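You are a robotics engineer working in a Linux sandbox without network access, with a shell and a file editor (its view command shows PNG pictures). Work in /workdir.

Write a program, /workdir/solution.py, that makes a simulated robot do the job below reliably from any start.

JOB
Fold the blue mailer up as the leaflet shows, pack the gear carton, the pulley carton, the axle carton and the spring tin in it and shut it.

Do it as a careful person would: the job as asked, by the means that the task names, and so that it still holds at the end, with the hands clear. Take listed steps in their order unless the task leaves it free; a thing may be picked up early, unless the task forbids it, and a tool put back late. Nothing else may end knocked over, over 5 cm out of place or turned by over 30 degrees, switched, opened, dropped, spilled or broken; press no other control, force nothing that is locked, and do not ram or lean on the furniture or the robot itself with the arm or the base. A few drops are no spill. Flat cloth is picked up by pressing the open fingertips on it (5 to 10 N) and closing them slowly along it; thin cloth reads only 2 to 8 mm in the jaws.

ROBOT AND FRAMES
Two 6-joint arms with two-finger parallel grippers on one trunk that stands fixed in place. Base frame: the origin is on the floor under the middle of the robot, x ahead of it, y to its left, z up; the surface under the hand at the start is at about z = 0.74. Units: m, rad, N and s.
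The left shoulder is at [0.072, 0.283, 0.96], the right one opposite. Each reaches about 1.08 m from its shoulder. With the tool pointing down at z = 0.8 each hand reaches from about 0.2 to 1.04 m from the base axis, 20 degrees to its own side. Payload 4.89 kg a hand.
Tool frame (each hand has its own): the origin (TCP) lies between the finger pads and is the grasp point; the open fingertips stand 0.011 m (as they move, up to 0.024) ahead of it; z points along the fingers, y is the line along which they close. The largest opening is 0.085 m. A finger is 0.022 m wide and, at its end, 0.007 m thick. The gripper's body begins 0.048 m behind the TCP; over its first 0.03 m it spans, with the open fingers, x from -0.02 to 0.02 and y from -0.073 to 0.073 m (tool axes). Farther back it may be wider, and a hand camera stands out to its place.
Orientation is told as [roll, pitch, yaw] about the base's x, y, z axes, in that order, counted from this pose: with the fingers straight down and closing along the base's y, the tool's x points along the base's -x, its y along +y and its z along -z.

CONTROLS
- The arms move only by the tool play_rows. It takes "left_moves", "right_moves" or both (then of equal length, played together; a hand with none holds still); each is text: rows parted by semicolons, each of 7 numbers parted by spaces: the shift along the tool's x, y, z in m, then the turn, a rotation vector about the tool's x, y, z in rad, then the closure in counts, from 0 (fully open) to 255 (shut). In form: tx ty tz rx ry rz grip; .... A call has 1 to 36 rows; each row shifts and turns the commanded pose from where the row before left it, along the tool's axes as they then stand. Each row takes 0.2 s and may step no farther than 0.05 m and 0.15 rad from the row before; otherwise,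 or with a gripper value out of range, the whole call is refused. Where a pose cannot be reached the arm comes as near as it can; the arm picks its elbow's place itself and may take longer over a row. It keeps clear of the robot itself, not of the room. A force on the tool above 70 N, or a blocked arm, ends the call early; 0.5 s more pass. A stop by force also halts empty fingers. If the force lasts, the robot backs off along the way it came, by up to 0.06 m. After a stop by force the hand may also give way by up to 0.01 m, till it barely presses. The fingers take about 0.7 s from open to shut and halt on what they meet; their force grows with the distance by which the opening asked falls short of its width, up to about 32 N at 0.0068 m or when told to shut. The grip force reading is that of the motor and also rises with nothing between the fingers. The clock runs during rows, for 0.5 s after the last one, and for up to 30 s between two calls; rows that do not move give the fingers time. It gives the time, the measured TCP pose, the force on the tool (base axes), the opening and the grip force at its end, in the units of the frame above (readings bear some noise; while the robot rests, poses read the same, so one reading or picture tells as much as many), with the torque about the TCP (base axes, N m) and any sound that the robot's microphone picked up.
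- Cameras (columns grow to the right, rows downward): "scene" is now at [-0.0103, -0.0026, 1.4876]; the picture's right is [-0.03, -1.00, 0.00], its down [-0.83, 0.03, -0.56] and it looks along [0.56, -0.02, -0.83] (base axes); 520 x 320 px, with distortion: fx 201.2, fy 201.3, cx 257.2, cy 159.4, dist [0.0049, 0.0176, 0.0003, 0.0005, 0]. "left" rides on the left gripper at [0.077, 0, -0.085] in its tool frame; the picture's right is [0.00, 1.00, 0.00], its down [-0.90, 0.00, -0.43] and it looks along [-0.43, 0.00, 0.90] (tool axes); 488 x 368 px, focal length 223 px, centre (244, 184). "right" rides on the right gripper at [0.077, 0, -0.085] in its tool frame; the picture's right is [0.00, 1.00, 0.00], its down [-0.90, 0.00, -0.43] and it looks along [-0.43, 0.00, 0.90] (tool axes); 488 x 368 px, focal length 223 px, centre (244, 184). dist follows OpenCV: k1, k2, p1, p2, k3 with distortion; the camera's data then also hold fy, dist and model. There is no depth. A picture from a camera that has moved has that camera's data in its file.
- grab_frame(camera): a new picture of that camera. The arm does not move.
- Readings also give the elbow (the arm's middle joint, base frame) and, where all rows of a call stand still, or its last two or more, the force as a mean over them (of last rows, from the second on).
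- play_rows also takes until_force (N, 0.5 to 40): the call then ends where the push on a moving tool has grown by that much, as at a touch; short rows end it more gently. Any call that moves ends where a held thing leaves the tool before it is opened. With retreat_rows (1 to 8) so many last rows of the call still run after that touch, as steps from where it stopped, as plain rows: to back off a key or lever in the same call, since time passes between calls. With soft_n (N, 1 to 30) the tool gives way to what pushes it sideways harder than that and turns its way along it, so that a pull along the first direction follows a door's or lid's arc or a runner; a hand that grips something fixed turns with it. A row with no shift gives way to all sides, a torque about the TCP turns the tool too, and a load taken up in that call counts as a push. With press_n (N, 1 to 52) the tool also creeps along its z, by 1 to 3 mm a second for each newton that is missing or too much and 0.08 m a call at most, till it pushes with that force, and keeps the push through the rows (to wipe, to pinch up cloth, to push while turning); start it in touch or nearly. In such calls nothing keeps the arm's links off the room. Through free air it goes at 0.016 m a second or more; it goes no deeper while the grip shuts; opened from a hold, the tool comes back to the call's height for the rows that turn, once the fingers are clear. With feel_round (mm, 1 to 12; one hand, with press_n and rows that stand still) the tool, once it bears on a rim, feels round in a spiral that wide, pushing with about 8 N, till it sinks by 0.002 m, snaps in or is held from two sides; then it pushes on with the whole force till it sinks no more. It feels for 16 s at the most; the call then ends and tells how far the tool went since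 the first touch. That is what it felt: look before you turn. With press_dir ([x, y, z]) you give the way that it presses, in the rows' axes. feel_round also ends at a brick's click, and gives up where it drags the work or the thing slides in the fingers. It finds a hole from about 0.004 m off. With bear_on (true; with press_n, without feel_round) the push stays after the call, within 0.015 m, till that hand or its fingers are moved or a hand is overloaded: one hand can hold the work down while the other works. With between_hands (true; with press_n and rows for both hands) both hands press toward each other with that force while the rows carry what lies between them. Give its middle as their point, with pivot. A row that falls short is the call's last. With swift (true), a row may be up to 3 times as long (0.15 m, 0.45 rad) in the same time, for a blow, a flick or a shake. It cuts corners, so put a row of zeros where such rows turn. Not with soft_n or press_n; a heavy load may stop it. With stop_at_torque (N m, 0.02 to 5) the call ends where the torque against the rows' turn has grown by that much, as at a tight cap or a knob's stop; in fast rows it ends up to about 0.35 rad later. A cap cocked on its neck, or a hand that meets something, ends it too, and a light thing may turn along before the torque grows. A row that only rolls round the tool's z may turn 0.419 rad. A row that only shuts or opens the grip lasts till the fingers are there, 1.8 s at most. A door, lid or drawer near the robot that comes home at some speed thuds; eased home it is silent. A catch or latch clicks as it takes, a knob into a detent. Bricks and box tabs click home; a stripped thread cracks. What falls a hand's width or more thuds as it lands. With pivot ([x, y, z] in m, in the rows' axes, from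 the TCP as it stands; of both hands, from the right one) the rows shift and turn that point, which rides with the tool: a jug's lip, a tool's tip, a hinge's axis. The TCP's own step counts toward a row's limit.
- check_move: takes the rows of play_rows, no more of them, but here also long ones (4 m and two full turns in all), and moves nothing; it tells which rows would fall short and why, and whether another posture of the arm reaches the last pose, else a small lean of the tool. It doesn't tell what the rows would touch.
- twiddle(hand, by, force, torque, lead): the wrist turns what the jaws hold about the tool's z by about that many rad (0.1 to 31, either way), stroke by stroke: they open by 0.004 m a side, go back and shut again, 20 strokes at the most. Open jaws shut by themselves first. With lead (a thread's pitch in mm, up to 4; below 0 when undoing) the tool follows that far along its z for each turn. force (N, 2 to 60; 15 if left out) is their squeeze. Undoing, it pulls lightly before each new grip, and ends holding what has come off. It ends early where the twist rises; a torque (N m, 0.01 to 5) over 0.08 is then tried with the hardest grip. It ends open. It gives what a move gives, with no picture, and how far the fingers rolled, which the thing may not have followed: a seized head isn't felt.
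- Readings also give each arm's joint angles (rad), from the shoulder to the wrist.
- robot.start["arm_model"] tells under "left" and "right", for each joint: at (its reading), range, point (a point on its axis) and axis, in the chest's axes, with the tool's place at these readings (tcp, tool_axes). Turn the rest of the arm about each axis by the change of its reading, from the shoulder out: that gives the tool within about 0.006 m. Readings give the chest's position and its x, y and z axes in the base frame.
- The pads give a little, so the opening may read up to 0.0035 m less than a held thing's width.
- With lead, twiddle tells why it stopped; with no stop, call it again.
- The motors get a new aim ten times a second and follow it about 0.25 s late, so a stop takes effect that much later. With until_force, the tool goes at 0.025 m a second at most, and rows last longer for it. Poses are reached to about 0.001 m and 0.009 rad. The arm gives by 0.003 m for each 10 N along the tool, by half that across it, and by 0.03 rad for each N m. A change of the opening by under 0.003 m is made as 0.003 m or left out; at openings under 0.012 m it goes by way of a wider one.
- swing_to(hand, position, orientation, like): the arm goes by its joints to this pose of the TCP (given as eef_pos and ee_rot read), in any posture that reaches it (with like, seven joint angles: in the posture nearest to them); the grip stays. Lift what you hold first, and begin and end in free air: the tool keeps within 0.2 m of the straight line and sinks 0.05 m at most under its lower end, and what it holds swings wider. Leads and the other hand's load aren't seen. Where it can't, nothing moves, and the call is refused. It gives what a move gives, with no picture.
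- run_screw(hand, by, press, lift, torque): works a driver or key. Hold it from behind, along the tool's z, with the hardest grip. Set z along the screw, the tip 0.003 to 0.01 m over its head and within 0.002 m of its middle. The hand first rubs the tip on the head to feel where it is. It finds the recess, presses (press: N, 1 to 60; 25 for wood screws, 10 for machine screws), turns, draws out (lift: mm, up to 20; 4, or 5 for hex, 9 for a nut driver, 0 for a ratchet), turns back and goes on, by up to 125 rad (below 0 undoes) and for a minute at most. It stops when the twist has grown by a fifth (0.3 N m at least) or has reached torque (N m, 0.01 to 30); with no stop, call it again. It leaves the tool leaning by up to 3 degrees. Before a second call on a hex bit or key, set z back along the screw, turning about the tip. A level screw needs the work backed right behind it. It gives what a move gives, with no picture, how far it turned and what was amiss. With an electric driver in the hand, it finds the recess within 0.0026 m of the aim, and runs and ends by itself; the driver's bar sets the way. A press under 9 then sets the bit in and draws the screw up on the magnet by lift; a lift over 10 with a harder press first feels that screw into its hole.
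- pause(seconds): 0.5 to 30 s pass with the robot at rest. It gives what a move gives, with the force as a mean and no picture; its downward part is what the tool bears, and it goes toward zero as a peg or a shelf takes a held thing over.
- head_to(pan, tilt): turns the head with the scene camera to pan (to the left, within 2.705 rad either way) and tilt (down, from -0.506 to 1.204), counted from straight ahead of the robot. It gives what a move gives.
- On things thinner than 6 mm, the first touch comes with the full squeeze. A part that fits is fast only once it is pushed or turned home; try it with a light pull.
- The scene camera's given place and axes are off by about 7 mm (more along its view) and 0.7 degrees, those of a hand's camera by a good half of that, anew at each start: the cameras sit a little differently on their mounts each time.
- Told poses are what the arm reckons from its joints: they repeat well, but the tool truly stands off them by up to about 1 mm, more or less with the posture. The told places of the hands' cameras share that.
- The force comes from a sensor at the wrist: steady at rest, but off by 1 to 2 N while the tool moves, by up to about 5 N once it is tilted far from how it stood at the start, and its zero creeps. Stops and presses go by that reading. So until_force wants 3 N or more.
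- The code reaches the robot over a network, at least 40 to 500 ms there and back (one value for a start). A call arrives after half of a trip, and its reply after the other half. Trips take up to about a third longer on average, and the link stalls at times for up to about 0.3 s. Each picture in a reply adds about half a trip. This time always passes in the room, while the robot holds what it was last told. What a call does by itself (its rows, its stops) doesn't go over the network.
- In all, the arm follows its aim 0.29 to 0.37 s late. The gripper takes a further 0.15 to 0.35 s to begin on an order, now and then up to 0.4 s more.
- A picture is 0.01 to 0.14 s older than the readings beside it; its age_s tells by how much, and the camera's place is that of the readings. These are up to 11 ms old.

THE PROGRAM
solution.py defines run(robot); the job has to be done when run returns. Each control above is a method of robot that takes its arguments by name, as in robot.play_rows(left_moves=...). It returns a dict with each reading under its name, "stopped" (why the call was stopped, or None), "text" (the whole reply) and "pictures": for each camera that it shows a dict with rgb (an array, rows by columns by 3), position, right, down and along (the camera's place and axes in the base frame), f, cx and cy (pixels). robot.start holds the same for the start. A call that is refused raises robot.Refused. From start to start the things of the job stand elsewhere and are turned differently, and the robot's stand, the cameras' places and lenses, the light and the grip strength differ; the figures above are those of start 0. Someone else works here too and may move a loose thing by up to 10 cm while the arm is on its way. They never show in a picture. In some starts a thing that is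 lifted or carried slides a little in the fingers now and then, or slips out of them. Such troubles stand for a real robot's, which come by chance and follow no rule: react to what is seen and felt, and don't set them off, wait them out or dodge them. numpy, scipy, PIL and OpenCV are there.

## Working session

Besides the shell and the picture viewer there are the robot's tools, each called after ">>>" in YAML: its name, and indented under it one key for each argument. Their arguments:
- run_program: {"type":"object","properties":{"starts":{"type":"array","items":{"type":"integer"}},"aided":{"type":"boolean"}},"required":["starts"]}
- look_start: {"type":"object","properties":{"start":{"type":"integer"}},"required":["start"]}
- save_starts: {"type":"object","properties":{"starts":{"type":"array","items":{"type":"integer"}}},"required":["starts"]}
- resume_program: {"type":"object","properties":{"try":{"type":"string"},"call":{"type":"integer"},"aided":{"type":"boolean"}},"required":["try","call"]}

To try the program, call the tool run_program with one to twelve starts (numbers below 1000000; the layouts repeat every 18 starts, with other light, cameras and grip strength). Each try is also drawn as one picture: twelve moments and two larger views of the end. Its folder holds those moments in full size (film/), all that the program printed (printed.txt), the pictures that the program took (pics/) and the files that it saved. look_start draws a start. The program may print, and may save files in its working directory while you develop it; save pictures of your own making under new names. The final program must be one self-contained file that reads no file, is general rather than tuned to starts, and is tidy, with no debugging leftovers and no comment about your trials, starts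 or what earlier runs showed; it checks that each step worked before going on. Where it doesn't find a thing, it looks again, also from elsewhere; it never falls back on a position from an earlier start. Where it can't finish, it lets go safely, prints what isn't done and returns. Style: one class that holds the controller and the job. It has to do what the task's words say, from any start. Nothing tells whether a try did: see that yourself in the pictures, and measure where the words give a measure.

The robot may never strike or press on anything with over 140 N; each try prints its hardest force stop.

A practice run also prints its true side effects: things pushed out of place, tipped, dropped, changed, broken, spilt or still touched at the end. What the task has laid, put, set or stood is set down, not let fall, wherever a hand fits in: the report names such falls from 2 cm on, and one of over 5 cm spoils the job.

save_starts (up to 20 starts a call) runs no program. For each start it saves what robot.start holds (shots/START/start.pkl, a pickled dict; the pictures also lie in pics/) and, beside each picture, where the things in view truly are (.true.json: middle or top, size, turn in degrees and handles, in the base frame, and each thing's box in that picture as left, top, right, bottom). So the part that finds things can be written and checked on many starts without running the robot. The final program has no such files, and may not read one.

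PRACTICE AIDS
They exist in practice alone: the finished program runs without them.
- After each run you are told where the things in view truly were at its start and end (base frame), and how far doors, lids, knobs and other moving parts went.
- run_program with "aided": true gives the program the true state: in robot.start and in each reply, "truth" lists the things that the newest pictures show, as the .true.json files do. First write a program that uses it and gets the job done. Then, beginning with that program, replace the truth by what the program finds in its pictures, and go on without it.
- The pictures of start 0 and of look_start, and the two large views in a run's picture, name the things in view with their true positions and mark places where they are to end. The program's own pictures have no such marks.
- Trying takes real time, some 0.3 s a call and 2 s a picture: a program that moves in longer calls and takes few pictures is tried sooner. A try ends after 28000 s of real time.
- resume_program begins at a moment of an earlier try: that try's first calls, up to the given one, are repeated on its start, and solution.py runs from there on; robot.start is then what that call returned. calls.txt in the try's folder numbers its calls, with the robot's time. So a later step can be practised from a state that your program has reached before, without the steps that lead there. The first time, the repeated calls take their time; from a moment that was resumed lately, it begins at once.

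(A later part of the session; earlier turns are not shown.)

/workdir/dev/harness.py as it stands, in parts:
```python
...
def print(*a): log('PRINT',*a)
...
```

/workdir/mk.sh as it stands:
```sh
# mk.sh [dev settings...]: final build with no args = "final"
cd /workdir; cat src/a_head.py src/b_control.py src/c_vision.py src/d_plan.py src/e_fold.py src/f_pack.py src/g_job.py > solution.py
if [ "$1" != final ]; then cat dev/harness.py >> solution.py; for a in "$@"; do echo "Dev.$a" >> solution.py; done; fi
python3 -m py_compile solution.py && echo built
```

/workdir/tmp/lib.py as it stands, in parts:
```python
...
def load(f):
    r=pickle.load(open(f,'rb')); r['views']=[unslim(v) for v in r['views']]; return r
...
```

```bash
cd /workdir && cat dev/harness.py
```

```text
# ======================================================================== dev harness
import pickle, time, os, sys, glob, traceback, builtins, resource
cv2.setNumThreads(1)
TRUE={'front':'front wall','back':'back wall','lid':'lid','tuck':'tuck flap'}
for h_ in SIDE: TRUE.update({f'{h_} front ear':f'{h_} front ear',f'{h_} back ear':f'{h_} back ear',f'{h_} outer wall':f'{h_} outer wall',f'{h_} rim':f'{h_} wall top',f'{h_} inner wall':f'{h_} inner wall',f'{h_} wing':f'{h_} lid wing'})
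SHORT={k:(''.join(w[0] for w in k.split()) if ' ' in k else k) for k in TRUE}
LOG=open('log.txt','w')
def log(*a): builtins.print(*a,file=LOG,flush=True)
def print(*a): log('PRINT',*a)
def fm(v,k=0): return ' '.join('%.*f'%(k,x) for x in v)
class Dev(MailerJob):
    OVERRIDE=True; RESUME=None; STOP=None
    def __init__(s,robot):
        s.n=0; s.fits=[]; s.truth={}; s.fresh={}; s.pics=0; s.recs=[]; s.what=''; s.t0=time.time()
        super().__init__(robot); s.take(robot.start); s.first=robot.start
    def take(s,r):
        for x in r.get('truth') or []: s.truth[x['name']]=x; s.fresh[x['name']]=s.n
    def note(s,r):
        s.n+=1; s.take(r)
        for l in r['text'].split('\n'):
            if l.startswith('heard') or 'reach' in l or 'would' in l: log('   !',l[:170])
        return super().note(r)
    def play(s,paths,**o):
        st=super().play(paths,**o); hand=list(paths)[0]; p,_=s.measured(hand); ot=HAND[-SIDE[hand]]
        fr=[f.name for f in traceback.extract_stack()[:-1] if f.name not in('move','play','shift','<lambda>','once')][-1]
        log('#%d'%s.n,fr,hand[0].upper(),fm(s.tip(hand),1),'e',fm((p-s.goal[hand].tcp)@s.frame[0],1),'F',fm(s.force(hand)),'w%.0f'%s.opening(hand),'o',fm(s.force(ot)),'' if 'as much as was asked' in st else st[:110])
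        return st
    def true_state(s,age=3):
        t={}
        for k,v in TRUE.items():
            x=s.truth.get('blue mailer '+v)
            if x and s.n-s.fresh['blue mailer '+v]<=age: t[k]=x['now']
        m=s.truth.get('blue mailer')
        if m and s.n-s.fresh['blue mailer']<=age: t.update(x=1000*m['centre'][0],y=1000*m['centre'][1],yaw=s.state['yaw']+wrap(m['yaw']-s.state['yaw']))
        return t
    def look(s,*cams):
        out=[]
        for c in cams:
            v=super().look(c)[0]; v['n']=s.n; v['reply']={k:x for k,x in s.reply.items() if k not in('pictures','truth','text')}; out.append(v)
        return out
    def slim(s,v): return {**{k:x for k,x in v.items() if k not in('rgb','warmth','clear','blue')},'png':cv2.imencode('.png',np.uint8(v['rgb']))[1],'clear':cv2.imencode('.png',np.uint8(v['clear']*255))[1]}
    def fit(s,*a):
        f=super().fit(*a); s.fits.append(f); return f
    def track(s,views):
        before=dict(s.state); a=(dict(s.expected),); s.fits=[]; t0=time.process_time(); ok=super().track(views); t=s.true_state(); s.share=max(f.share for f in s.fits)
        pickle.dump({'views':[s.slim(v) for v in views],'before':before,'args':a,'after':dict(s.state),'true':t,'what':s.what},open('trk%04d.pkl'%s.n,'wb'))
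        err={k:s.state[k]-t[k] for k in t}
        bad={k:e for k,e in err.items() if abs(e)>(3 if k in('x','y') else 2 if k=='yaw' else 12 if 'rim' in k or 'inner' in k else 5)}
        log('TRK #%d'%s.n,'%.1fs'%(time.process_time()-t0),'sh%.2f'%getattr(s,'share',0),'@',fm([s.state[k] for k in('x','y','yaw')]),'err',fm([err.get(k,99) for k in('x','y','yaw')],1),
            ' '.join('%s=%.0f'%(SHORT[k],t.get(k,s.state[k]))+('(%+.0f)'%err[k] if abs(err.get(k,0))>1.5 else '' if k in t else '?') for k in CREASES if abs(t.get(k,0))>2.5 or abs(s.state[k])>2.5),'BAD '+','.join(SHORT.get(k,k) for k in bad) if bad else '','' if ok else 'LOST')
        if s.OVERRIDE: s.state.update({k:t[k] for k in bad})
        return ok
    def item_err(s,name,place):
        x=s.truth.get(name)
        if not x or s.n-s.fresh[name]>3: return None
        return vec(place[0]-1000*x['centre'][0],place[1]-1000*x['centre'][1],0 if 'tin' in name else wrap(2*(place[2]-x['yaw']))/2)
    def spot_item(s,name,views,centre,half,height=ITEM_HEIGHT):
        p=super().spot_item(name,views,centre,half,height); e=None if p is None else s.item_err(name,p); x=s.truth.get(name)
        if half<500: pickle.dump({'views':[s.slim(v) for v in views],'state':dict(s.state),'args':(name,centre,half,height),'true':x,'items':dict(s.items)},open('itm%04d_%s.pkl'%(s.n,name[0]),'wb'))
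        log('ITEM #%d'%s.n,name,'NONE' if p is None else fm(s.to_mailer(vec(*p[:2],0))[:2])+' %.0f'%(p[2]-s.state['yaw']),'' if e is None else 'err '+fm(e,1)+(' BAD' if abs(e).max()>5 else ''),'' if not x else 'tilt%d z%.0f'%(x['tilt'],1000*x['centre'][2]))
        return p
    def release(s,hand,name,width):
        if s.truth:
            s.look(hand); x=s.truth.get(name)
            if x: log('HELD',name,fm((1000*vec(*x['centre'])-s.measured(hand)[0])@s.frame[0],1),'tilt',x['tilt'])
        super().release(hand,name,width)
    def calibrate(s,views,h):
        super().calibrate(views,h); t=s.true_state(99); m=s.truth.get('blue mailer')
        log('CAL',fm([s.state[k] for k in('x','y','yaw','z')],1),'true',fm([t.get(k,0) for k in('x','y','yaw')]),m and m['foot_top_z'])
        if h<1: pickle.dump([s.slim(v) for v in views],open('survey.pkl','wb'))
    def plan_slide(s,stage,r):
        t0=time.process_time(); w=super().plan_slide(stage,r); log('PLAN',stage,len(w)-1,fm(w[0]),'->',fm(w[-1]),'%.1fs'%(time.process_time()-t0)); return w
    def steps(s):
        def wrapd(i,what,m):
            def f(*a):
                if s.what==what: log('=== again'); return m(*a)
                s.what=what; log('=== %d %s  call %d sim %.0f real %.0f cpu %.0f mem %d'%(i,what,s.n,s.reply['time'],time.time()-s.t0,time.process_time(),resource.getrusage(0).ru_maxrss//1024))
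                pickle.dump({k:getattr(s,k) for k in('state','table','items','table_colour','holds','n','stage','expected')}|{'goal':{h:tuple(g) for h,g in s.goal.items()},'i':i,'time':s.reply['time'],'start':{k:s.robot.start[k] for k in('chest position','arm_model')} if not s.RESUME else s.old},open('ck%02d.pkl'%i,'wb'))
                if s.STOP is not None and i>=s.STOP: raise KeyboardInterrupt
                return m(*a)
            return f
        L=[(w,wrapd(i,w,m),*a) for i,(w,m,*a) in enumerate(super().steps())]
        if s.RESUME:
            c=pickle.load(open(s.RESUME,'rb')); s.old=c['start']; s.robot.start.update(c['start'])
            for k in('state','table','items','table_colour','holds','n','stage','expected'): setattr(s,k,c[k])
            s.goal={h:Pose(*g) for h,g in c['goal'].items()}; L=L[c['i']:]
        return L
def run(robot):
    J=Dev(robot)
    try: J.run()
    except KeyboardInterrupt: pass
    except Exception: log('CRASH',traceback.format_exc()); return
    J.look(SCENE,LEFT,RIGHT); log('END sim %.0f'%J.reply['time'],{SHORT.get(k,k):round(v) for k,v in J.true_state().items()},{k[0]:fm(J.to_mailer(1000*vec(*J.truth[k]['centre']))) for k in ITEMS if k in J.truth})
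```

```bash
cd /workdir && cat tmp/ed.py tmp/lib.py tmp/mk.sh tmp/mock.py; ls tmp; ls runs | tail -20
```

```text
def sub(p,*pairs):
    p='/workdir/'+p; s=open(p).read()
    for a,b in zip(pairs[::2],pairs[1::2]):
        assert s.count(a)==1,(p,s.count(a),a)
        s=s.replace(a,b)
    open(p,'w').write(s)
def between(p,start,end,new):
    p='/workdir/'+p; s=open(p).read(); assert s.count(start)==1,(start,s.count(start)); i=s.index(start); j=s.index(end,i) if end else len(s)
    open(p,'w').write(s[:i]+new+s[j:])
import json,glob,pickle,time,sys,os
exec(''.join(open('/workdir/src/'+f).read() for f in sorted(os.listdir('/workdir/src')) if f[0] in 'abcdefg' and f.endswith('.py')))
np.set_printoptions(precision=2,suppress=True,linewidth=200)
class Fake:
    start=pickle.load(open('/workdir/shots/0/start.pkl','rb')); Refused=ValueError
Job=lambda: MailerJob(Fake())
def fake(J,f,w=0):
    """view from a saved picture; own gripper derived from the camera's place"""
    d=json.load(open(f[:-4]+'.json')); d['rgb']=cv2.imread(f)[...,::-1]; cam=f[:-4].split('_')[-1]; r={}
    for h in SIDE: r.update({h+'_eef_pos':[0,-2*SIDE[h],2],h+'_ee_rot':[0,0,0],h+'_gripper_width':w/1000,h+'_elbow':[-.3,-SIDE[h],1.3]})
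    if cam!='scene':
        A=np.array([d['right'],d['down'],d['along']]).T; T=np.array([[0,1,0],[-.904,0,-.428],[-.428,0,.904]]).T
        Q=A@T.T; r[cam+'_eef_pos']=np.array(d['position'])-Q@[.077,0,-.085]; r[cam+'_ee_rot']=Rotation.from_matrix(Q@POINTING_DOWN).as_euler('xyz')
    J.reply=r; return J.view_of(cam,d)
def draw(J,v,state,search=3,sc=2):
    im=cv2.resize(np.uint8(v['rgb'][...,::-1]*(0.6+0.4*v['clear'][...,None])+(1-v['clear'][...,None])*[0,40,0]),None,fx=sc,fy=sc,interpolation=cv2.INTER_CUBIC)
    ch,n,found,w=J.match_borders(v,state,search); p=J.project(v,J.border_points(state)[ch],state)
    for a,b,c in zip(p,found,w):
        ok=np.linalg.norm(a-b)<1
        cv2.circle(im,tuple(np.int32((a*sc+(sc-1)/2)*16)),20,(0,0,255) if c<.15 else (0,255,0) if ok else (0,255,255),-1,cv2.LINE_AA,4)
    return im
def survey(s):
    d=f'/workdir/runs/034_start{s}/'; fs=sorted(glob.glob(d+'pics/*.png'))[4:]; out=[]
    for f in fs:
        if 'scene' in f and out: break
        out.append(f)
    return out[:11],pickle.load(open(d+'truth.pkl','rb'))
def unslim(v):
    v=dict(v); rgb=cv2.imdecode(v.pop('png'),1).astype(np.float32); v.update(rgb=rgb,blue=MailerJob.blueness(rgb),warmth=rgb[...,0]-0.75*rgb[...,2],clear=cv2.imdecode(v['clear'],0).astype(np.float32)/255); return v
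def load(f):
    r=pickle.load(open(f,'rb')); r['views']=[unslim(v) for v in r['views']]; return r
def ck(d,i=None):
    J=Job(); c=pickle.load(open(sorted(glob.glob(d+'/ck*.pkl'))[-1] if i is None else d+'/ck%02d.pkl'%i,'rb'))
    for k in('state','table','items','table_colour'): setattr(J,k,c[k])
    return J
def shade(v): return np.uint8(v['rgb'][...,::-1]*(0.7+0.3*v['clear'][...,None])+(1-v['clear'][...,None])*[0,30,0])
def sheet(ims,nc=4,f='/workdir/tmp/a.png',size=(488,368)):
    ims=[cv2.resize(i,size,interpolation=cv2.INTER_AREA) for i in ims]
    while len(ims)%nc: ims.append(ims[0]*0)
    cv2.imwrite(f,np.vstack([np.hstack(ims[i:i+nc]) for i in range(0,len(ims),nc)]))
cd /workdir; sh mk.sh final; (python3 tmp/mock.py ${1:-18 19 20 21 22 23} > tmp/m1.txt 2>&1 &  python3 tmp/mock.py ${2:-24 25 26 27 28 29} > tmp/m2.txt 2>&1; wait); cat tmp/m1.txt tmp/m2.txt | sed -E 's/\[set_jaws[^]]*\]//g; s/\[[a-z_0-9:]* [lr] wrists (1[6-9].|200)\]//g' | grep -E '\[|slide|aside|start|Error|line|Giving|Not' | cut -c1-300
"""kinematic dry run: python3 tmp/mock.py [v] starts"""
exec(open('/workdir/tmp/lib.py').read())
import traceback
from scipy.spatial import cKDTree
G={}; exec(open('/workdir/dev/geo.py').read(),G)
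HULL={w:G['hull'](w) for w in range(0,90,5)}
cv2.setNumThreads(1)
class Robot:
    class Refused(Exception): pass
    def __init__(s):
        s.start=pickle.load(open('/workdir/shots/0/start.pkl','rb')); s.r={k:v for k,v in s.start.items() if k not in('pictures',)}; s.t=0; s.calls=0
    def play_rows(s,left_moves=None,right_moves=None,**o):
        assert not(left_moves and right_moves) or left_moves.count(';')==right_moves.count(';')
        h=LEFT if left_moves else RIGHT; rows=np.array([r.split() for r in (left_moves or right_moves).split(';')],float)
        assert 1<=len(rows)<=36 and np.linalg.norm(rows[:,:3],axis=1).max()<=.05 and np.linalg.norm(rows[:,3:6],axis=1).max()<=.15,rows
        s.t+=.2*len(rows)+.9; s.calls+=1
        return dict(stopped=None,text='',time=s.t)
    def pause(s,seconds): s.t+=seconds; return dict(stopped=None,text='',time=s.t)
    def head_to(s,pan,tilt): return dict(stopped=None,text='')
class Mock(MailerJob):
    def __init__(s,n,verbose):
        super().__init__(Robot()); s.n=n; s.v=verbose; s.at=dict(s.goal); s.out={}; s.ev=[]
    def measured(s,h): return (s.at[h].tcp,s.at[h].axes) if hasattr(s,'at') else super().measured(h)
    def opening(s,h): return 40 if traceback.extract_stack()[-2].name in('carry',) else 20 if traceback.extract_stack()[-2].name=='pick' else s.at[h].width if hasattr(s,'at') else super().opening(h)
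    def pts(s,p):
        H=HULL[int(round(p.width/5))*5]; return p.tcp+(H[:,:3]+(0,0,s.tip_length(p.width)))@p.axes.T,H[:,3]
    def flag(s,k,v):
        if v<s.out.get(k,(999,))[0]: s.out[k]=(v,)
    def play(s,paths,**o):
        for h,path in paths.items(): s.check(h,path)
        r=super().play(paths,**o); s.at.update({h:p[-1] for h,p in paths.items()}); return r
    def check(s,h,path):
        fr=[f.name+':%d'%f.lineno for f in traceback.extract_stack()[:-1] if f.name not in('move','play','check','shift','<lambda>','touch_down')][-1]
        other=cKDTree(s.pts(s.at[HAND[-SIDE[h]]])[0]); op=s.at[HAND[-SIDE[h]]]; F=list(zip(PANELS,[x[0] for x in s.slabs],*s.panel_frames(s.state)))
        for p in path:
            lw=s.leeway(h,p.tcp,p.axes)
            if lw<3: s.flag((fr,h[0],'leeway'),lw)
            W,part=s.pts(p); d=other.query(W,distance_upper_bound=40)[0].min()
            if d<15: s.flag((fr,h[0],'hands'),d)
            d=np.linalg.norm(p.tcp-242*p.axes[:,2]-op.tcp+242*op.axes[:,2])
            if d<200: s.flag((fr,h[0],'wrists'),d)
            if s.table:
                m=W[:,2]<s.state['z']+275
                if m.any():
                    d=s.map_value(s.table['from tall'],W[m]).min()
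                    if d<10: s.flag((fr,h[0],'tall'),d)
                m=W[:,2]<s.state['z']+70
                if m.any() and s.map_value(s.table['taken'],W[m]).any(): s.flag((fr,h[0],'taken'),0)
                m=W[:,2]<s.state['z']+20
                for nm,pl in s.items.items():
                    if m.any() and not any(k in fr for k in('pick','carry','release','push_item')):
                        d=s.outside_item(nm,pl,W[m])[0].min()
                        if d<3: s.flag((fr,h[0],nm[:4]),d)
                if s.v and not any(k in fr for k in s.CONTACT):
                    for nm,sl,A,t in F:
                        d=(((W-t)@A)@sl[:,:3].T+sl[:,3]).max(1); i=d.argmin()
                        if d[i]<6: s.flag((fr,h[0],nm,G['PART'][int(part[i])]),d[i])
    CONTACT=('bear_down','feel_edge','lift_back','raise_front','press_back','straighten','fold_ear','roll_side','fold_wing','crease_tuck','shut_lid','land','rise')
    def touch_down(s,h,depth=25,force=4):
        fr=traceback.extract_stack()[-2].name; z0=s.tip(h)[2]
        z=max({'land':-.4,'hold_panel':8,'survey':2.6,'hold_rim':66,'pick':-9,'carry':7,'push_item':-9,'roll_side':67,'shut_lid':68}[fr],z0-depth)
        s.shift(h,(0,0,z-z0),step=3); return z
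    def feel_edge(s,h,d,f,first=5): s.shift(h,d*(first+2))
    def force(s,h): return vec(0,0,s.holds.get(h,0))
    def look(s,*c): s.robot.t+=.4*len(c); return []
    def fit(s,views,state,*a): return Fit(state,1,0)
    def search_mailer(s,*a): s.m=pickle.load(open(f'/workdir/tmp/map{s.n}.pkl','rb')); return {k:s.m[0][k] for k in('x','y','yaw')},.9
    def calibrate(s,*a): s.state.update(s.m[0])
    def map_table(s,v): s.table=s.m[1]
    def find_items(s,v): s.items=s.m[2]
    def see_item(s,*a): return True
    def drag_flat(s,w):
        super().drag_flat(w); s.ev.append('at'+str([np.round(s.to_mailer(s.goal[h].tcp)[:2],-1) for h in SIDE]).replace('array','').replace('[','').replace(']','').replace(' ','').replace('.',''))
    def slide(s,w): s.ev.append('slide%d(%d,%d,%d)'%(len(w)-1,*w[-1])); super().slide(w)
    def set_aside(s,n,r): a=s.items[n]; super().set_aside(n,r); s.ev.append('aside-%s%d'%(n[0],np.linalg.norm((s.items[n]-a)[:2])))
    def steps(s):
        def w(what,m):
            def f(*a):
                s.out={}; s.ev=[]
                try: m(*a)
                finally:
                    if s.out or s.ev: print('  ',what,*s.ev,*['[%s %.0f]'%(' '.join(k),v[0]) for k,v in s.out.items()],flush=True)
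            return f
        return [(what,w(what,m),*a) for what,m,*a in super().steps()]
if __name__=='__main__':
    a=sys.argv[1:]; v=a[0]=='v'
    for n in a[v:]:
        J=Mock(int(n),v); print('start',n); J.run(); print('   time %.0f calls %d'%(J.robot.t,J.robot.calls))
a.png
around.py
b.png
cal18.pkl
cal19.pkl
cal20.pkl
cal21.pkl
cal22.pkl
cal23.pkl
cal24.pkl
cal25.pkl
cal26.pkl
cal27.pkl
cal28.pkl
cal29.pkl
cm.py
col.py
ed.py
g1.py
g2.py
g3.py
g4.py
geo.py
i1.py
i2.py
i3.py
i4.py
i5.py
iset.py
lib.py
m1.py
m1.txt
m2.txt
map18.pkl
map19.pkl
map20.pkl
map21.pkl
map22.pkl
map23.pkl
map24.pkl
map25.pkl
map26.pkl
map27.pkl
map28.pkl
map29.pkl
mk.sh
mock.py
o1.txt
o2.txt
p1.py
p2.py
ps.txt
q1.py
r1.py
rect.py
scenes0.png
scenes1.png
src_036
t1.py
t2.py
top.py
v1.py
v2.py
v3.py
v5.py
035_start25
035_start28
036_start18
036_start19
036_start20
036_start28
037_start10
037_start28
038_start36
038_start37
038_start38
038_start39
038_start40
038_start41
038_start44
038_start47
038_start48
038_start49
038_start50
038_start51
```

```bash
cd /workdir && cat runs/038_start40/log.txt | cut -c1-200 | tail -70; sed -n 60,70p runs/038_start40/calls.txt | cut -c1-250
```

```text
#223 carry L -146.3 483.5 99.6 e 0.5 0.6 -0.3 F 0 -0 -0 w52 o 1 0 1 
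#224 carry L -145.9 483.7 20.4 e 1.0 0.8 0.5 F 0 -0 -1 w52 o 1 0 1 
#225 touch_down L -145.7 483.5 3.1 e 1.2 0.6 13.2 F 1 -0 0 w52 o 1 -0 1 
#226 carry L -145.7 483.5 3.1 e 1.2 0.6 -0.3 F 1 -0 -0 w52 o 1 0 1 
HELD spring tin -0.5 0.3 -15.2 tilt 0
#228 set_jaws L -145.7 483.5 4.5 e 1.2 0.6 -0.3 F 1 -0 -0 w59 o 1 0 1 
#229 release L -145.8 483.4 94.5 e 1.0 0.5 -0.2 F 1 0 0 w58 o 1 0 0 
ITEM #230 spring tin -145 484 44 err 0.9 -0.8 0.0 tilt0 z749
#231 park L -375.9 282.0 300.2 e 0.4 0.3 0.2 F 1 1 -0 w0 o 1 -0 1 
#232 pick L -254.1 -28.3 153.9 e -0.3 0.5 1.4 F 0 0 0 w58 o 1 0 1 
ITEM #234 pulley carton -199 -75 178 err -400.1 -171.8 -67.0 BAD tilt0 z749
#235 pick L -199.3 -74.5 93.6 e 0.2 0.4 1.1 F 1 0 0 w58 o 1 -0 1 
ITEM #236 pulley carton -200 -82 178  tilt0 z749
   ! left hand out of reach, approached as far as the arm can: row 2 (row 2: the arm would meet the robot's body; short by 0.016 m and 0.0 rad)
#237 pick L -199.9 -80.1 46.4 e -0.1 1.5 15.9 F 1 1 0 w58 o 0 -0 1 out of reach
PRINT Mishap in raising the front wall: the left hand did not get through: out of reach.
#238 set_jaws L -199.9 -79.8 49.7 e 0.1 0.3 0.0 F 1 2 1 w70 o 0 -0 1 
#239 retreat L -200.2 -80.3 120.5 e -0.1 -0.4 0.8 F 1 0 -0 w70 o 1 -0 0 
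#240 rise L -200.1 -80.0 199.8 e 0.1 0.3 -0.2 F 1 0 -0 w70 o 1 -0 0 
#241 set_jaws R 321.3 -146.4 299.3 e -0.1 -0.0 0.1 F 1 0 0 w13 o 1 0 0 
#242 perch L -229.4 54.8 200.1 e 0.0 -0.1 0.1 F 1 0 -1 w85 o 1 -0 0 
#243 perch R 169.5 -70.4 200.2 e -0.5 -0.4 0.2 F 0 -1 1 w85 o 1 1 -1 
TRK #246 0.2s sh0.73 @ 373 -184 -60 err 1.3 -0.7 -0.1 back=62? lid=14?  
#247 park L -375.3 282.7 300.0 e 0.7 0.7 -0.0 F 1 -0 0 w0 o 0 -1 1 
#248 park R 321.1 -145.8 300.2 e 0.4 1.3 0.2 F 0 0 1 w0 o 1 0 0 
ITEM #251 gear carton -382 80 146 err 0.9 -1.8 0.0 tilt0 z749
ITEM #251 pulley carton -174 -77 134 err -389.1 -194.8 69.0 BAD tilt0 z749
ITEM #251 axle carton -287 239 212 err 0.9 -0.8 0.0 tilt0 z748
ITEM #251 spring tin -144 485 44 err 1.9 -0.8 0.0 tilt0 z749
=== again
TRK #254 0.1s sh0.74 @ 373 -184 -60 err 1.1 -0.5 -0.2 back=62? lid=14?  
PLAN walls 20 373 -184 -60 -> 463 -24 -65 4.2s
#255 pick L -285.8 238.9 151.7 e 1.0 -0.2 0.4 F 1 0 0 w40 o 0 -0 1 
ITEM #257 axle carton -288 240 212 err 0.9 0.2 0.0 tilt0 z748
#258 pick L -287.1 239.2 91.0 e 0.5 -0.4 -0.3 F 1 1 -0 w40 o 0 -0 0 
ITEM #259 axle carton -288 240 212 err 0.9 0.2 0.0 tilt0 z748
#260 pick L -287.2 239.3 29.1 e 0.4 -0.4 -0.2 F 1 0 0 w40 o 1 -0 0 
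#261 touch_down L -287.2 239.3 4.2 e 0.4 -0.4 0.4 F 1 0 0 w40 o 1 -0 0 
#262 set_jaws L -287.1 239.3 2.9 e 0.4 -0.4 0.4 F 1 0 0 w26 o 0 -0 0 
#263 carry L -287.1 239.6 22.8 e 0.5 -0.1 0.3 F 1 1 -1 w26 o 1 -0 0 
#264 carry L -287.4 239.3 100.9 e 0.2 -0.4 0.9 F 1 0 -1 w26 o 1 -0 0 
#265 carry L -242.5 335.7 99.9 e 0.2 -0.4 -0.1 F 1 -0 -1 w26 o 0 0 1 
#266 carry L -242.4 335.9 20.5 e 0.3 -0.3 0.5 F 1 0 -0 w26 o 0 0 1 
#267 touch_down L -242.3 336.0 2.8 e 0.3 -0.2 12.8 F 1 -0 1 w26 o 1 0 0 
#268 carry L -242.3 336.0 2.9 e 0.3 -0.2 -0.2 F 1 0 0 w26 o 1 -0 1 
HELD axle carton -0.1 0.2 -18.0 tilt 0
#270 set_jaws L -242.3 335.9 3.5 e 0.3 -0.2 -0.2 F 1 0 -0 w34 o 1 -0 1 
#271 release L -242.4 335.7 93.9 e 0.3 -0.4 0.2 F 1 0 -0 w34 o 1 0 0 
ITEM #272 axle carton -242 337 212 err 0.9 0.2 0.0 tilt0 z748
#273 park L -376.1 282.8 299.3 e -0.1 1.2 -0.7 F 1 0 0 w0 o 1 0 0 
#274 pick L -173.7 -76.7 154.2 e 0.2 0.1 1.9 F 1 0 0 w58 o 1 0 1 
ITEM #276 pulley carton -195 -79 178 err -401.1 -177.8 -67.0 BAD tilt0 z749
#277 pick L -194.3 -79.5 94.1 e 0.4 -0.7 1.8 F 1 0 0 w58 o 1 1 1 
ITEM #278 pulley carton -187 -69 150 err -389.1 -179.8 85.0 BAD tilt0 z749
#279 pick L -186.2 -69.5 93.7 e 0.8 -0.1 1.4 F 1 0 -0 w58 o 1 0 1 
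ITEM #280 pulley carton -198 -78 178  tilt0 z749
#281 pick L -197.4 -78.1 94.1 e 0.3 0.0 1.8 F 1 0 -0 w58 o 1 1 1 
ITEM #282 pulley carton -187 -69 150  tilt0 z749
#283 pick L -186.5 -69.6 94.1 e 0.5 -0.2 1.8 F 0 0 -0 w58 o 1 0 1 
#284 pick L -186.1 -69.9 32.3 e 0.8 -0.5 2.0 F 0 0 0 w58 o 1 -0 1 
#285 touch_down L -186.2 -69.6 14.8 e 0.7 -0.2 10.0 F 1 0 0 w58 o 1 -0 0 
#286 set_jaws L -186.2 -69.7 10.3 e 0.6 -0.2 10.0 F 1 0 0 w0 o 1 -0 0 
PRINT Mishap in raising the front wall: the jaws did not close on the pulley carton.
PRINT Giving up: raising the front wall did not work
#287 set_jaws L -186.2 -69.7 10.2 e 0.0 0.0 0.0 F 1 1 0 w13 o 1 -0 0 
#288 retreat L -186.1 -69.7 79.9 e 0.3 -0.3 -0.3 F 1 0 -0 w13 o 1 -0 1 
#289 rise L -186.1 -69.4 200.0 e -0.0 0.4 0.0 F 1 0 -0 w13 o 1 -0 1 
#290 set_jaws R 321.5 -145.4 300.1 e 0.0 0.0 0.1 F 1 -0 1 w13 o 1 0 -0 
PRINT Not done: raising the front wall, squaring the back wall, straightening the lid, folding the right back ear, folding the right front ear, folding the left back ear, folding the left front ear, r
END sim 461 {'front': 0, 'back': 62, 'lid': 14, 'tuck': 0, 'lfe': 0, 'lbe': 0, 'low': 0, 'lr': 0, 'liw': 0, 'lw': 1, 'x': 372, 'y': -183, 'yaw': -60} {'g': '-384 79 9', 'p': '-149 358 9', 'a': '-242 3
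60 119.0 s play_rows
61 119.1 s grab_frame
62 119.2 s grab_frame
63 119.3 s grab_frame
64 122.2 s play_rows
65 123.5 s play_rows
66 126.2 s play_rows
67 127.3 s play_rows
68 130.1 s play_rows
69 131.1 s play_rows
70 132.6 s play_rows
```

```bash
cd /workdir && sed -n 1,75p runs/038_start40/log.txt | cut -c1-200; ls runs/038_start40 | head -30; python3 - <<'E'
import pickle
s=pickle.load(open('/workdir/shots/0/start.pkl','rb'))
print(s['arm_model']['right'])
print([k for k in s])
E
```

```text
=== 0 finding the blank  call 0 sim 0 real 0 cpu 1 mem 85
#2 park L -398.1 247.9 299.9 e 0.3 0.2 -0.1 F 1 0 -0 w0 o 0 -0 0 
#3 park R 330.7 -135.6 299.8 e -0.5 -0.3 -0.2 F 1 -0 0 w0 o 0 0 0 
#7 survey L -37.8 55.1 300.1 e 0.0 -0.1 0.1 F 0 0 0 w0 o 1 0 0 
#9 survey L -1.4 22.3 299.8 e 0.4 0.2 -0.2 F 0 0 0 w0 o 1 0 -0 
#11 survey L -86.9 114.8 110.0 e 0.0 0.3 0.0 F 0 0 0 w0 o -0 0 -0 
#13 survey L -109.0 186.7 110.2 e -0.1 0.6 0.2 F 1 0 0 w0 o -0 0 -0 
#15 park L -398.5 246.9 299.3 e -0.1 -0.7 -0.7 F 0 -0 0 w0 o 1 1 0 
#16 survey R 5.8 22.3 300.1 e -0.5 -0.2 0.1 F 0 -0 0 w0 o 0 0 -0 
#18 survey R -36.0 47.6 300.2 e -0.1 0.2 0.2 F 0 0 0 w0 o 0 0 0 
#20 survey R 54.5 -38.1 110.2 e 0.5 -0.9 0.2 F -0 1 1 w0 o 0 -0 -0 
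#22 survey R 128.9 -40.3 110.1 e 0.2 0.2 0.1 F 0 0 1 w0 o 0 -0 0 
#24 park R 330.2 -136.2 301.0 e -1.0 -0.9 1.0 F 0 0 1 w0 o 0 0 1 
CAL 383.9 -185.8 -63.1 743.0 true 383 -186 -63 [0.74, 0.743]
#25 survey R -1.0 -0.6 24.8 e -1.1 -0.7 -0.2 F -0 0 1 w0 o 0 -0 0 
#26 touch_down R -0.1 -0.1 -0.4 e -0.2 -0.3 19.6 F 0 1 1 w0 o -0 0 1 
#27 park R 320.1 -140.6 300.3 e -1.0 -1.5 0.3 F 0 1 0 w0 o 0 -0 0 
CAL 383.9 -185.8 -63.1 740.0 true 383 -186 -63 [0.74, 0.743]
ITEM #27 gear carton -334 101 149 err 0.9 -0.8 0.0 tilt0 z749
ITEM #27 axle carton -232 232 215 err 0.9 -1.8 1.0 tilt0 z748
ITEM #27 spring tin -280 1 47 err -0.1 0.2 0.0 tilt0 z749
ITEM #27 pulley carton -187 -78 179 err -379.1 -177.8 -69.0 BAD tilt0 z749
=== 1 lifting the back wall  call 27 sim 52 real 76 cpu 7 mem 181
TRK #30 0.2s sh0.75 @ 384 -186 -63 err 0.9 0.1 -0.1   
PLAN walls 0 384 -186 -63 -> 384 -186 -63 4.4s
#31 perch L -225.4 26.2 199.8 e 0.2 -0.8 -0.1 F 1 0 -0 w85 o 0 1 1 
#32 perch R 170.8 -70.1 199.8 e 0.7 -0.1 -0.2 F -0 -0 1 w85 o 1 0 -0 
TRK #35 0.1s sh0.73 @ 384 -186 -63 err 1.1 0.3 -0.0   
#36 hold_panel L -177.4 1.0 24.7 e 0.6 1.0 -0.2 F 0 -0 -0 w70 o -0 -0 1 
#37 touch_down L -177.4 1.0 8.1 e 0.6 1.0 13.2 F 0 0 0 w70 o 0 -0 1 
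#38 bear_down L -177.1 1.3 7.2 e 1.1 1.4 -1.9 F -1 -2 42 w73 o -0 -0 1 
TRK #41 0.1s sh0.70 @ 384 -186 -63 err 1.1 0.0 -0.0   
#42 lift_back R -78.1 120.1 150.3 e 1.0 0.1 0.3 F 1 0 -0 w0 o -3 -2 45 
#43 land R -122.3 240.9 25.0 e 0.6 1.0 -0.0 F -0 0 1 w0 o -3 -3 46 
#44 touch_down R -122.4 240.7 -0.3 e 0.5 0.8 6.7 F -0 0 1 w0 o -3 -2 45 
#45 feel_edge R -120.2 235.6 -0.2 e 1.0 0.4 0.6 F -0 1 3 w0 o -3 -2 45 
#46 feel_edge R -120.1 235.3 -0.2 e 0.6 1.7 0.6 F -1 3 3 w0 o -2 -2 45 
#47 feel_edge R -120.0 235.0 -0.3 e 0.2 2.5 0.5 F -3 5 2 w0 o -2 -2 45 
#48 feel_edge R -119.7 234.8 -0.3 e 0.2 3.0 0.5 F -1 7 1 w0 o -2 -2 45 
#49 feel_edge R -119.2 234.4 -0.3 e 0.5 3.1 0.5 F -2 8 0 w0 o -2 -2 45 
#50 lift_back R -118.8 209.6 81.0 e 1.3 3.1 1.1 F 0 6 2 w0 o -2 -2 45 
#51 lift_back R -120.6 237.6 -0.1 e 0.4 1.1 -0.3 F 0 1 2 w0 o -2 -3 45 
#52 feel_edge R -120.2 235.4 -0.3 e -0.2 1.3 -0.0 F -0 1 4 w0 o -2 -2 45 
#53 feel_edge R -120.0 234.5 -0.3 e -0.5 2.1 -0.0 F -2 3 3 w0 o -2 -2 45 
#54 feel_edge R -119.8 234.3 -0.3 e -0.5 2.5 -0.0 F -3 6 2 w0 o -2 -2 45 
#55 lift_back R -118.9 132.9 142.4 e 0.0 0.7 -1.3 F 0 3 0 w0 o -2 -2 45 
#56 lift_back R -119.0 -49.7 101.4 e -0.0 1.0 -0.9 F 0 1 1 w0 o -2 -2 45 
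#58 lift_back R -119.3 126.7 142.1 e -0.3 0.2 -1.7 F 0 0 -0 w0 o -1 -3 45 
#59 lift_back R -60.1 59.4 288.5 e 0.1 -0.7 -1.5 F 0 0 1 w0 o -2 -1 45 
#60 perch R 169.3 -70.5 198.9 e -0.7 -0.5 -1.1 F -0 -0 1 w85 o -2 -3 45 
TRK #63 0.8s sh0.74 @ 383 -187 -63 err 1.3 -0.6 -0.3 back=67 lid=17?  
=== 2 raising the front wall  call 63 sim 119 real 163 cpu 13 mem 181
#64 raise_front R -84.2 -140.5 118.6 e 0.6 0.1 -1.4 F 0 1 1 w0 o 2 -3 46 
#65 land R -84.1 -135.8 23.9 e 0.9 -0.1 -1.1 F 1 1 1 w0 o 2 -3 45 
#66 touch_down R -84.2 -136.6 0.5 e 0.8 -0.9 7.5 F -0 -0 -1 w0 o 0 -1 45 
#67 feel_edge R -84.0 -137.0 -0.3 e 1.0 -6.2 -0.3 F 1 -1 1 w0 o 0 -1 3 stopped in row 1 (right hand): the force on the tool passed its limit at 70 N (the readings are from after the
PRINT Mishap in raising the front wall: the right hand did not get through: stopped in row 1 (right hand): the force on the tool passed its limit at 70 N (the readings are from after the stop); the co
#68 set_jaws R -84.0 -137.1 -0.2 e -0.0 -0.1 0.2 F -0 -1 2 w13 o 1 1 1 
#69 retreat R -84.1 -135.1 69.4 e -0.1 0.7 -0.2 F 0 -0 1 w13 o -0 1 1 
#70 rise R -84.1 -135.5 199.8 e -0.0 -0.4 -0.2 F 0 -0 0 w13 o 0 1 1 
#71 rise L -177.0 2.1 150.1 e -0.4 -0.3 0.1 F 0 -0 -1 w70 o 0 0 0 
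#72 perch L -225.4 26.5 199.9 e 0.5 -0.4 -0.0 F 1 0 -1 w85 o 1 1 -0 
#73 perch L -225.4 26.3 199.8 e 0.5 -0.6 -0.1 F 1 -0 -1 w85 o 0 0 0 
#74 perch R 169.2 -70.6 201.0 e -0.8 -0.6 1.0 F -0 -1 1 w85 o 1 0 -1 
TRK #77 0.9s sh0.73 @ 385 -186 -63 err 0.8 0.1 -0.2 back=66? lid=17?  
#78 park L -396.2 251.9 298.1 e -0.6 0.7 -1.9 F 1 -0 -0 w0 o -0 -0 1 
#79 park R 321.3 -139.3 299.1 e 0.6 0.1 -0.9 F -0 0 1 w0 o 0 0 0 
ITEM #82 gear carton -334 100 151 err 0.9 -1.8 2.0 tilt0 z749
ITEM #82 pulley carton -178 -87 219 err -382.1 -190.8 -29.0 BAD tilt0 z749
ITEM #82 axle carton -233 230 215 err -0.1 -1.8 1.0 tilt0 z748
ITEM #82 spring tin -280 1 47 err 1.9 0.2 0.0 tilt0 z749
=== again
TRK #85 0.1s sh0.76 @ 385 -186 -63 err 1.0 0.3 -0.3 back=66? lid=17?  
PLAN walls 1 385 -186 -63 -> 395 -176 -63 4.0s
#86 pick L -176.1 -87.3 155.0 e 1.0 0.6 1.1 F 0 -0 -1 w74 o 0 -0 0 
calls.txt
ck00.pkl
ck01.pkl
ck02.pkl
film
film.png
itm0082_a.pkl
itm0082_g.pkl
itm0082_p.pkl
itm0082_s.pkl
itm0088_p.pkl
itm0090_p.pkl
itm0092_p.pkl
itm0094_p.pkl
itm0111_a.pkl
itm0111_g.pkl
itm0111_p.pkl
itm0111_s.pkl
itm0117_p.pkl
itm0119_p.pkl
itm0121_p.pkl
itm0123_p.pkl
itm0141_a.pkl
itm0141_g.pkl
itm0141_p.pkl
itm0141_s.pkl
itm0147_p.pkl
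itm0149_p.pkl
itm0151_p.pkl
itm0153_p.pkl
{'at': [0.08046, 0.26861, 0.0, 1.52001, 1.78896, 1.5708, 0.08116], 'range': [[-2.96706, 2.96706], [-1.65806, 1.95477], [0.0, 0.0], [0.03491, 2.86234], [-1.15192, 4.76475], [-2.96706, 2.96706], [-3.05433, 3.05433]], 'point': [[0.06, -0.42, 0.0], [0.0489, -0.2824, 0.0], [0.0489, -0.2824, 0.0], [0.1719, -0.404, 0.4098], [0.5534, -0.3732, 0.325], [0.5432, -0.2466, 0.325], [0.6429, -0.2386, 0.2251]], 'axis': [[0.0, 0.0, 1.0], [-0.0804, 0.9968, 0.0], [0.0, 0.0, 0.0], [-0.0804, 0.9968, 0.0], [0.0804, -0.9968, 0.0], [-0.9968, -0.0804, -0.0003], [0.0003, 0.0001, -1.0]], 'slides': [False, False, False, False, False, False, False], 'tcp': [0.6429, -0.2386, 0.083], 'tool_axes': [[-1.0, 0.0007, -0.0003], [0.0007, 1.0, 0.0001], [0.0003, 0.0001, -1.0]]}
['stopped', 'text', 'time', 'left_eef_pos', 'left_ee_rot', 'left_wrist_force', 'left_moment', 'left_gripper_width', 'left_grip_force', 'left_joint angles', 'left_elbow', 'right_eef_pos', 'right_ee_rot', 'right_wrist_force', 'right_moment', 'right_gripper_width', 'right_grip_force', 'right_joint angles', 'right_elbow', 'chest position', 'chest axes', 'head pan, tilt', 'pictures', 'arm_model']
```

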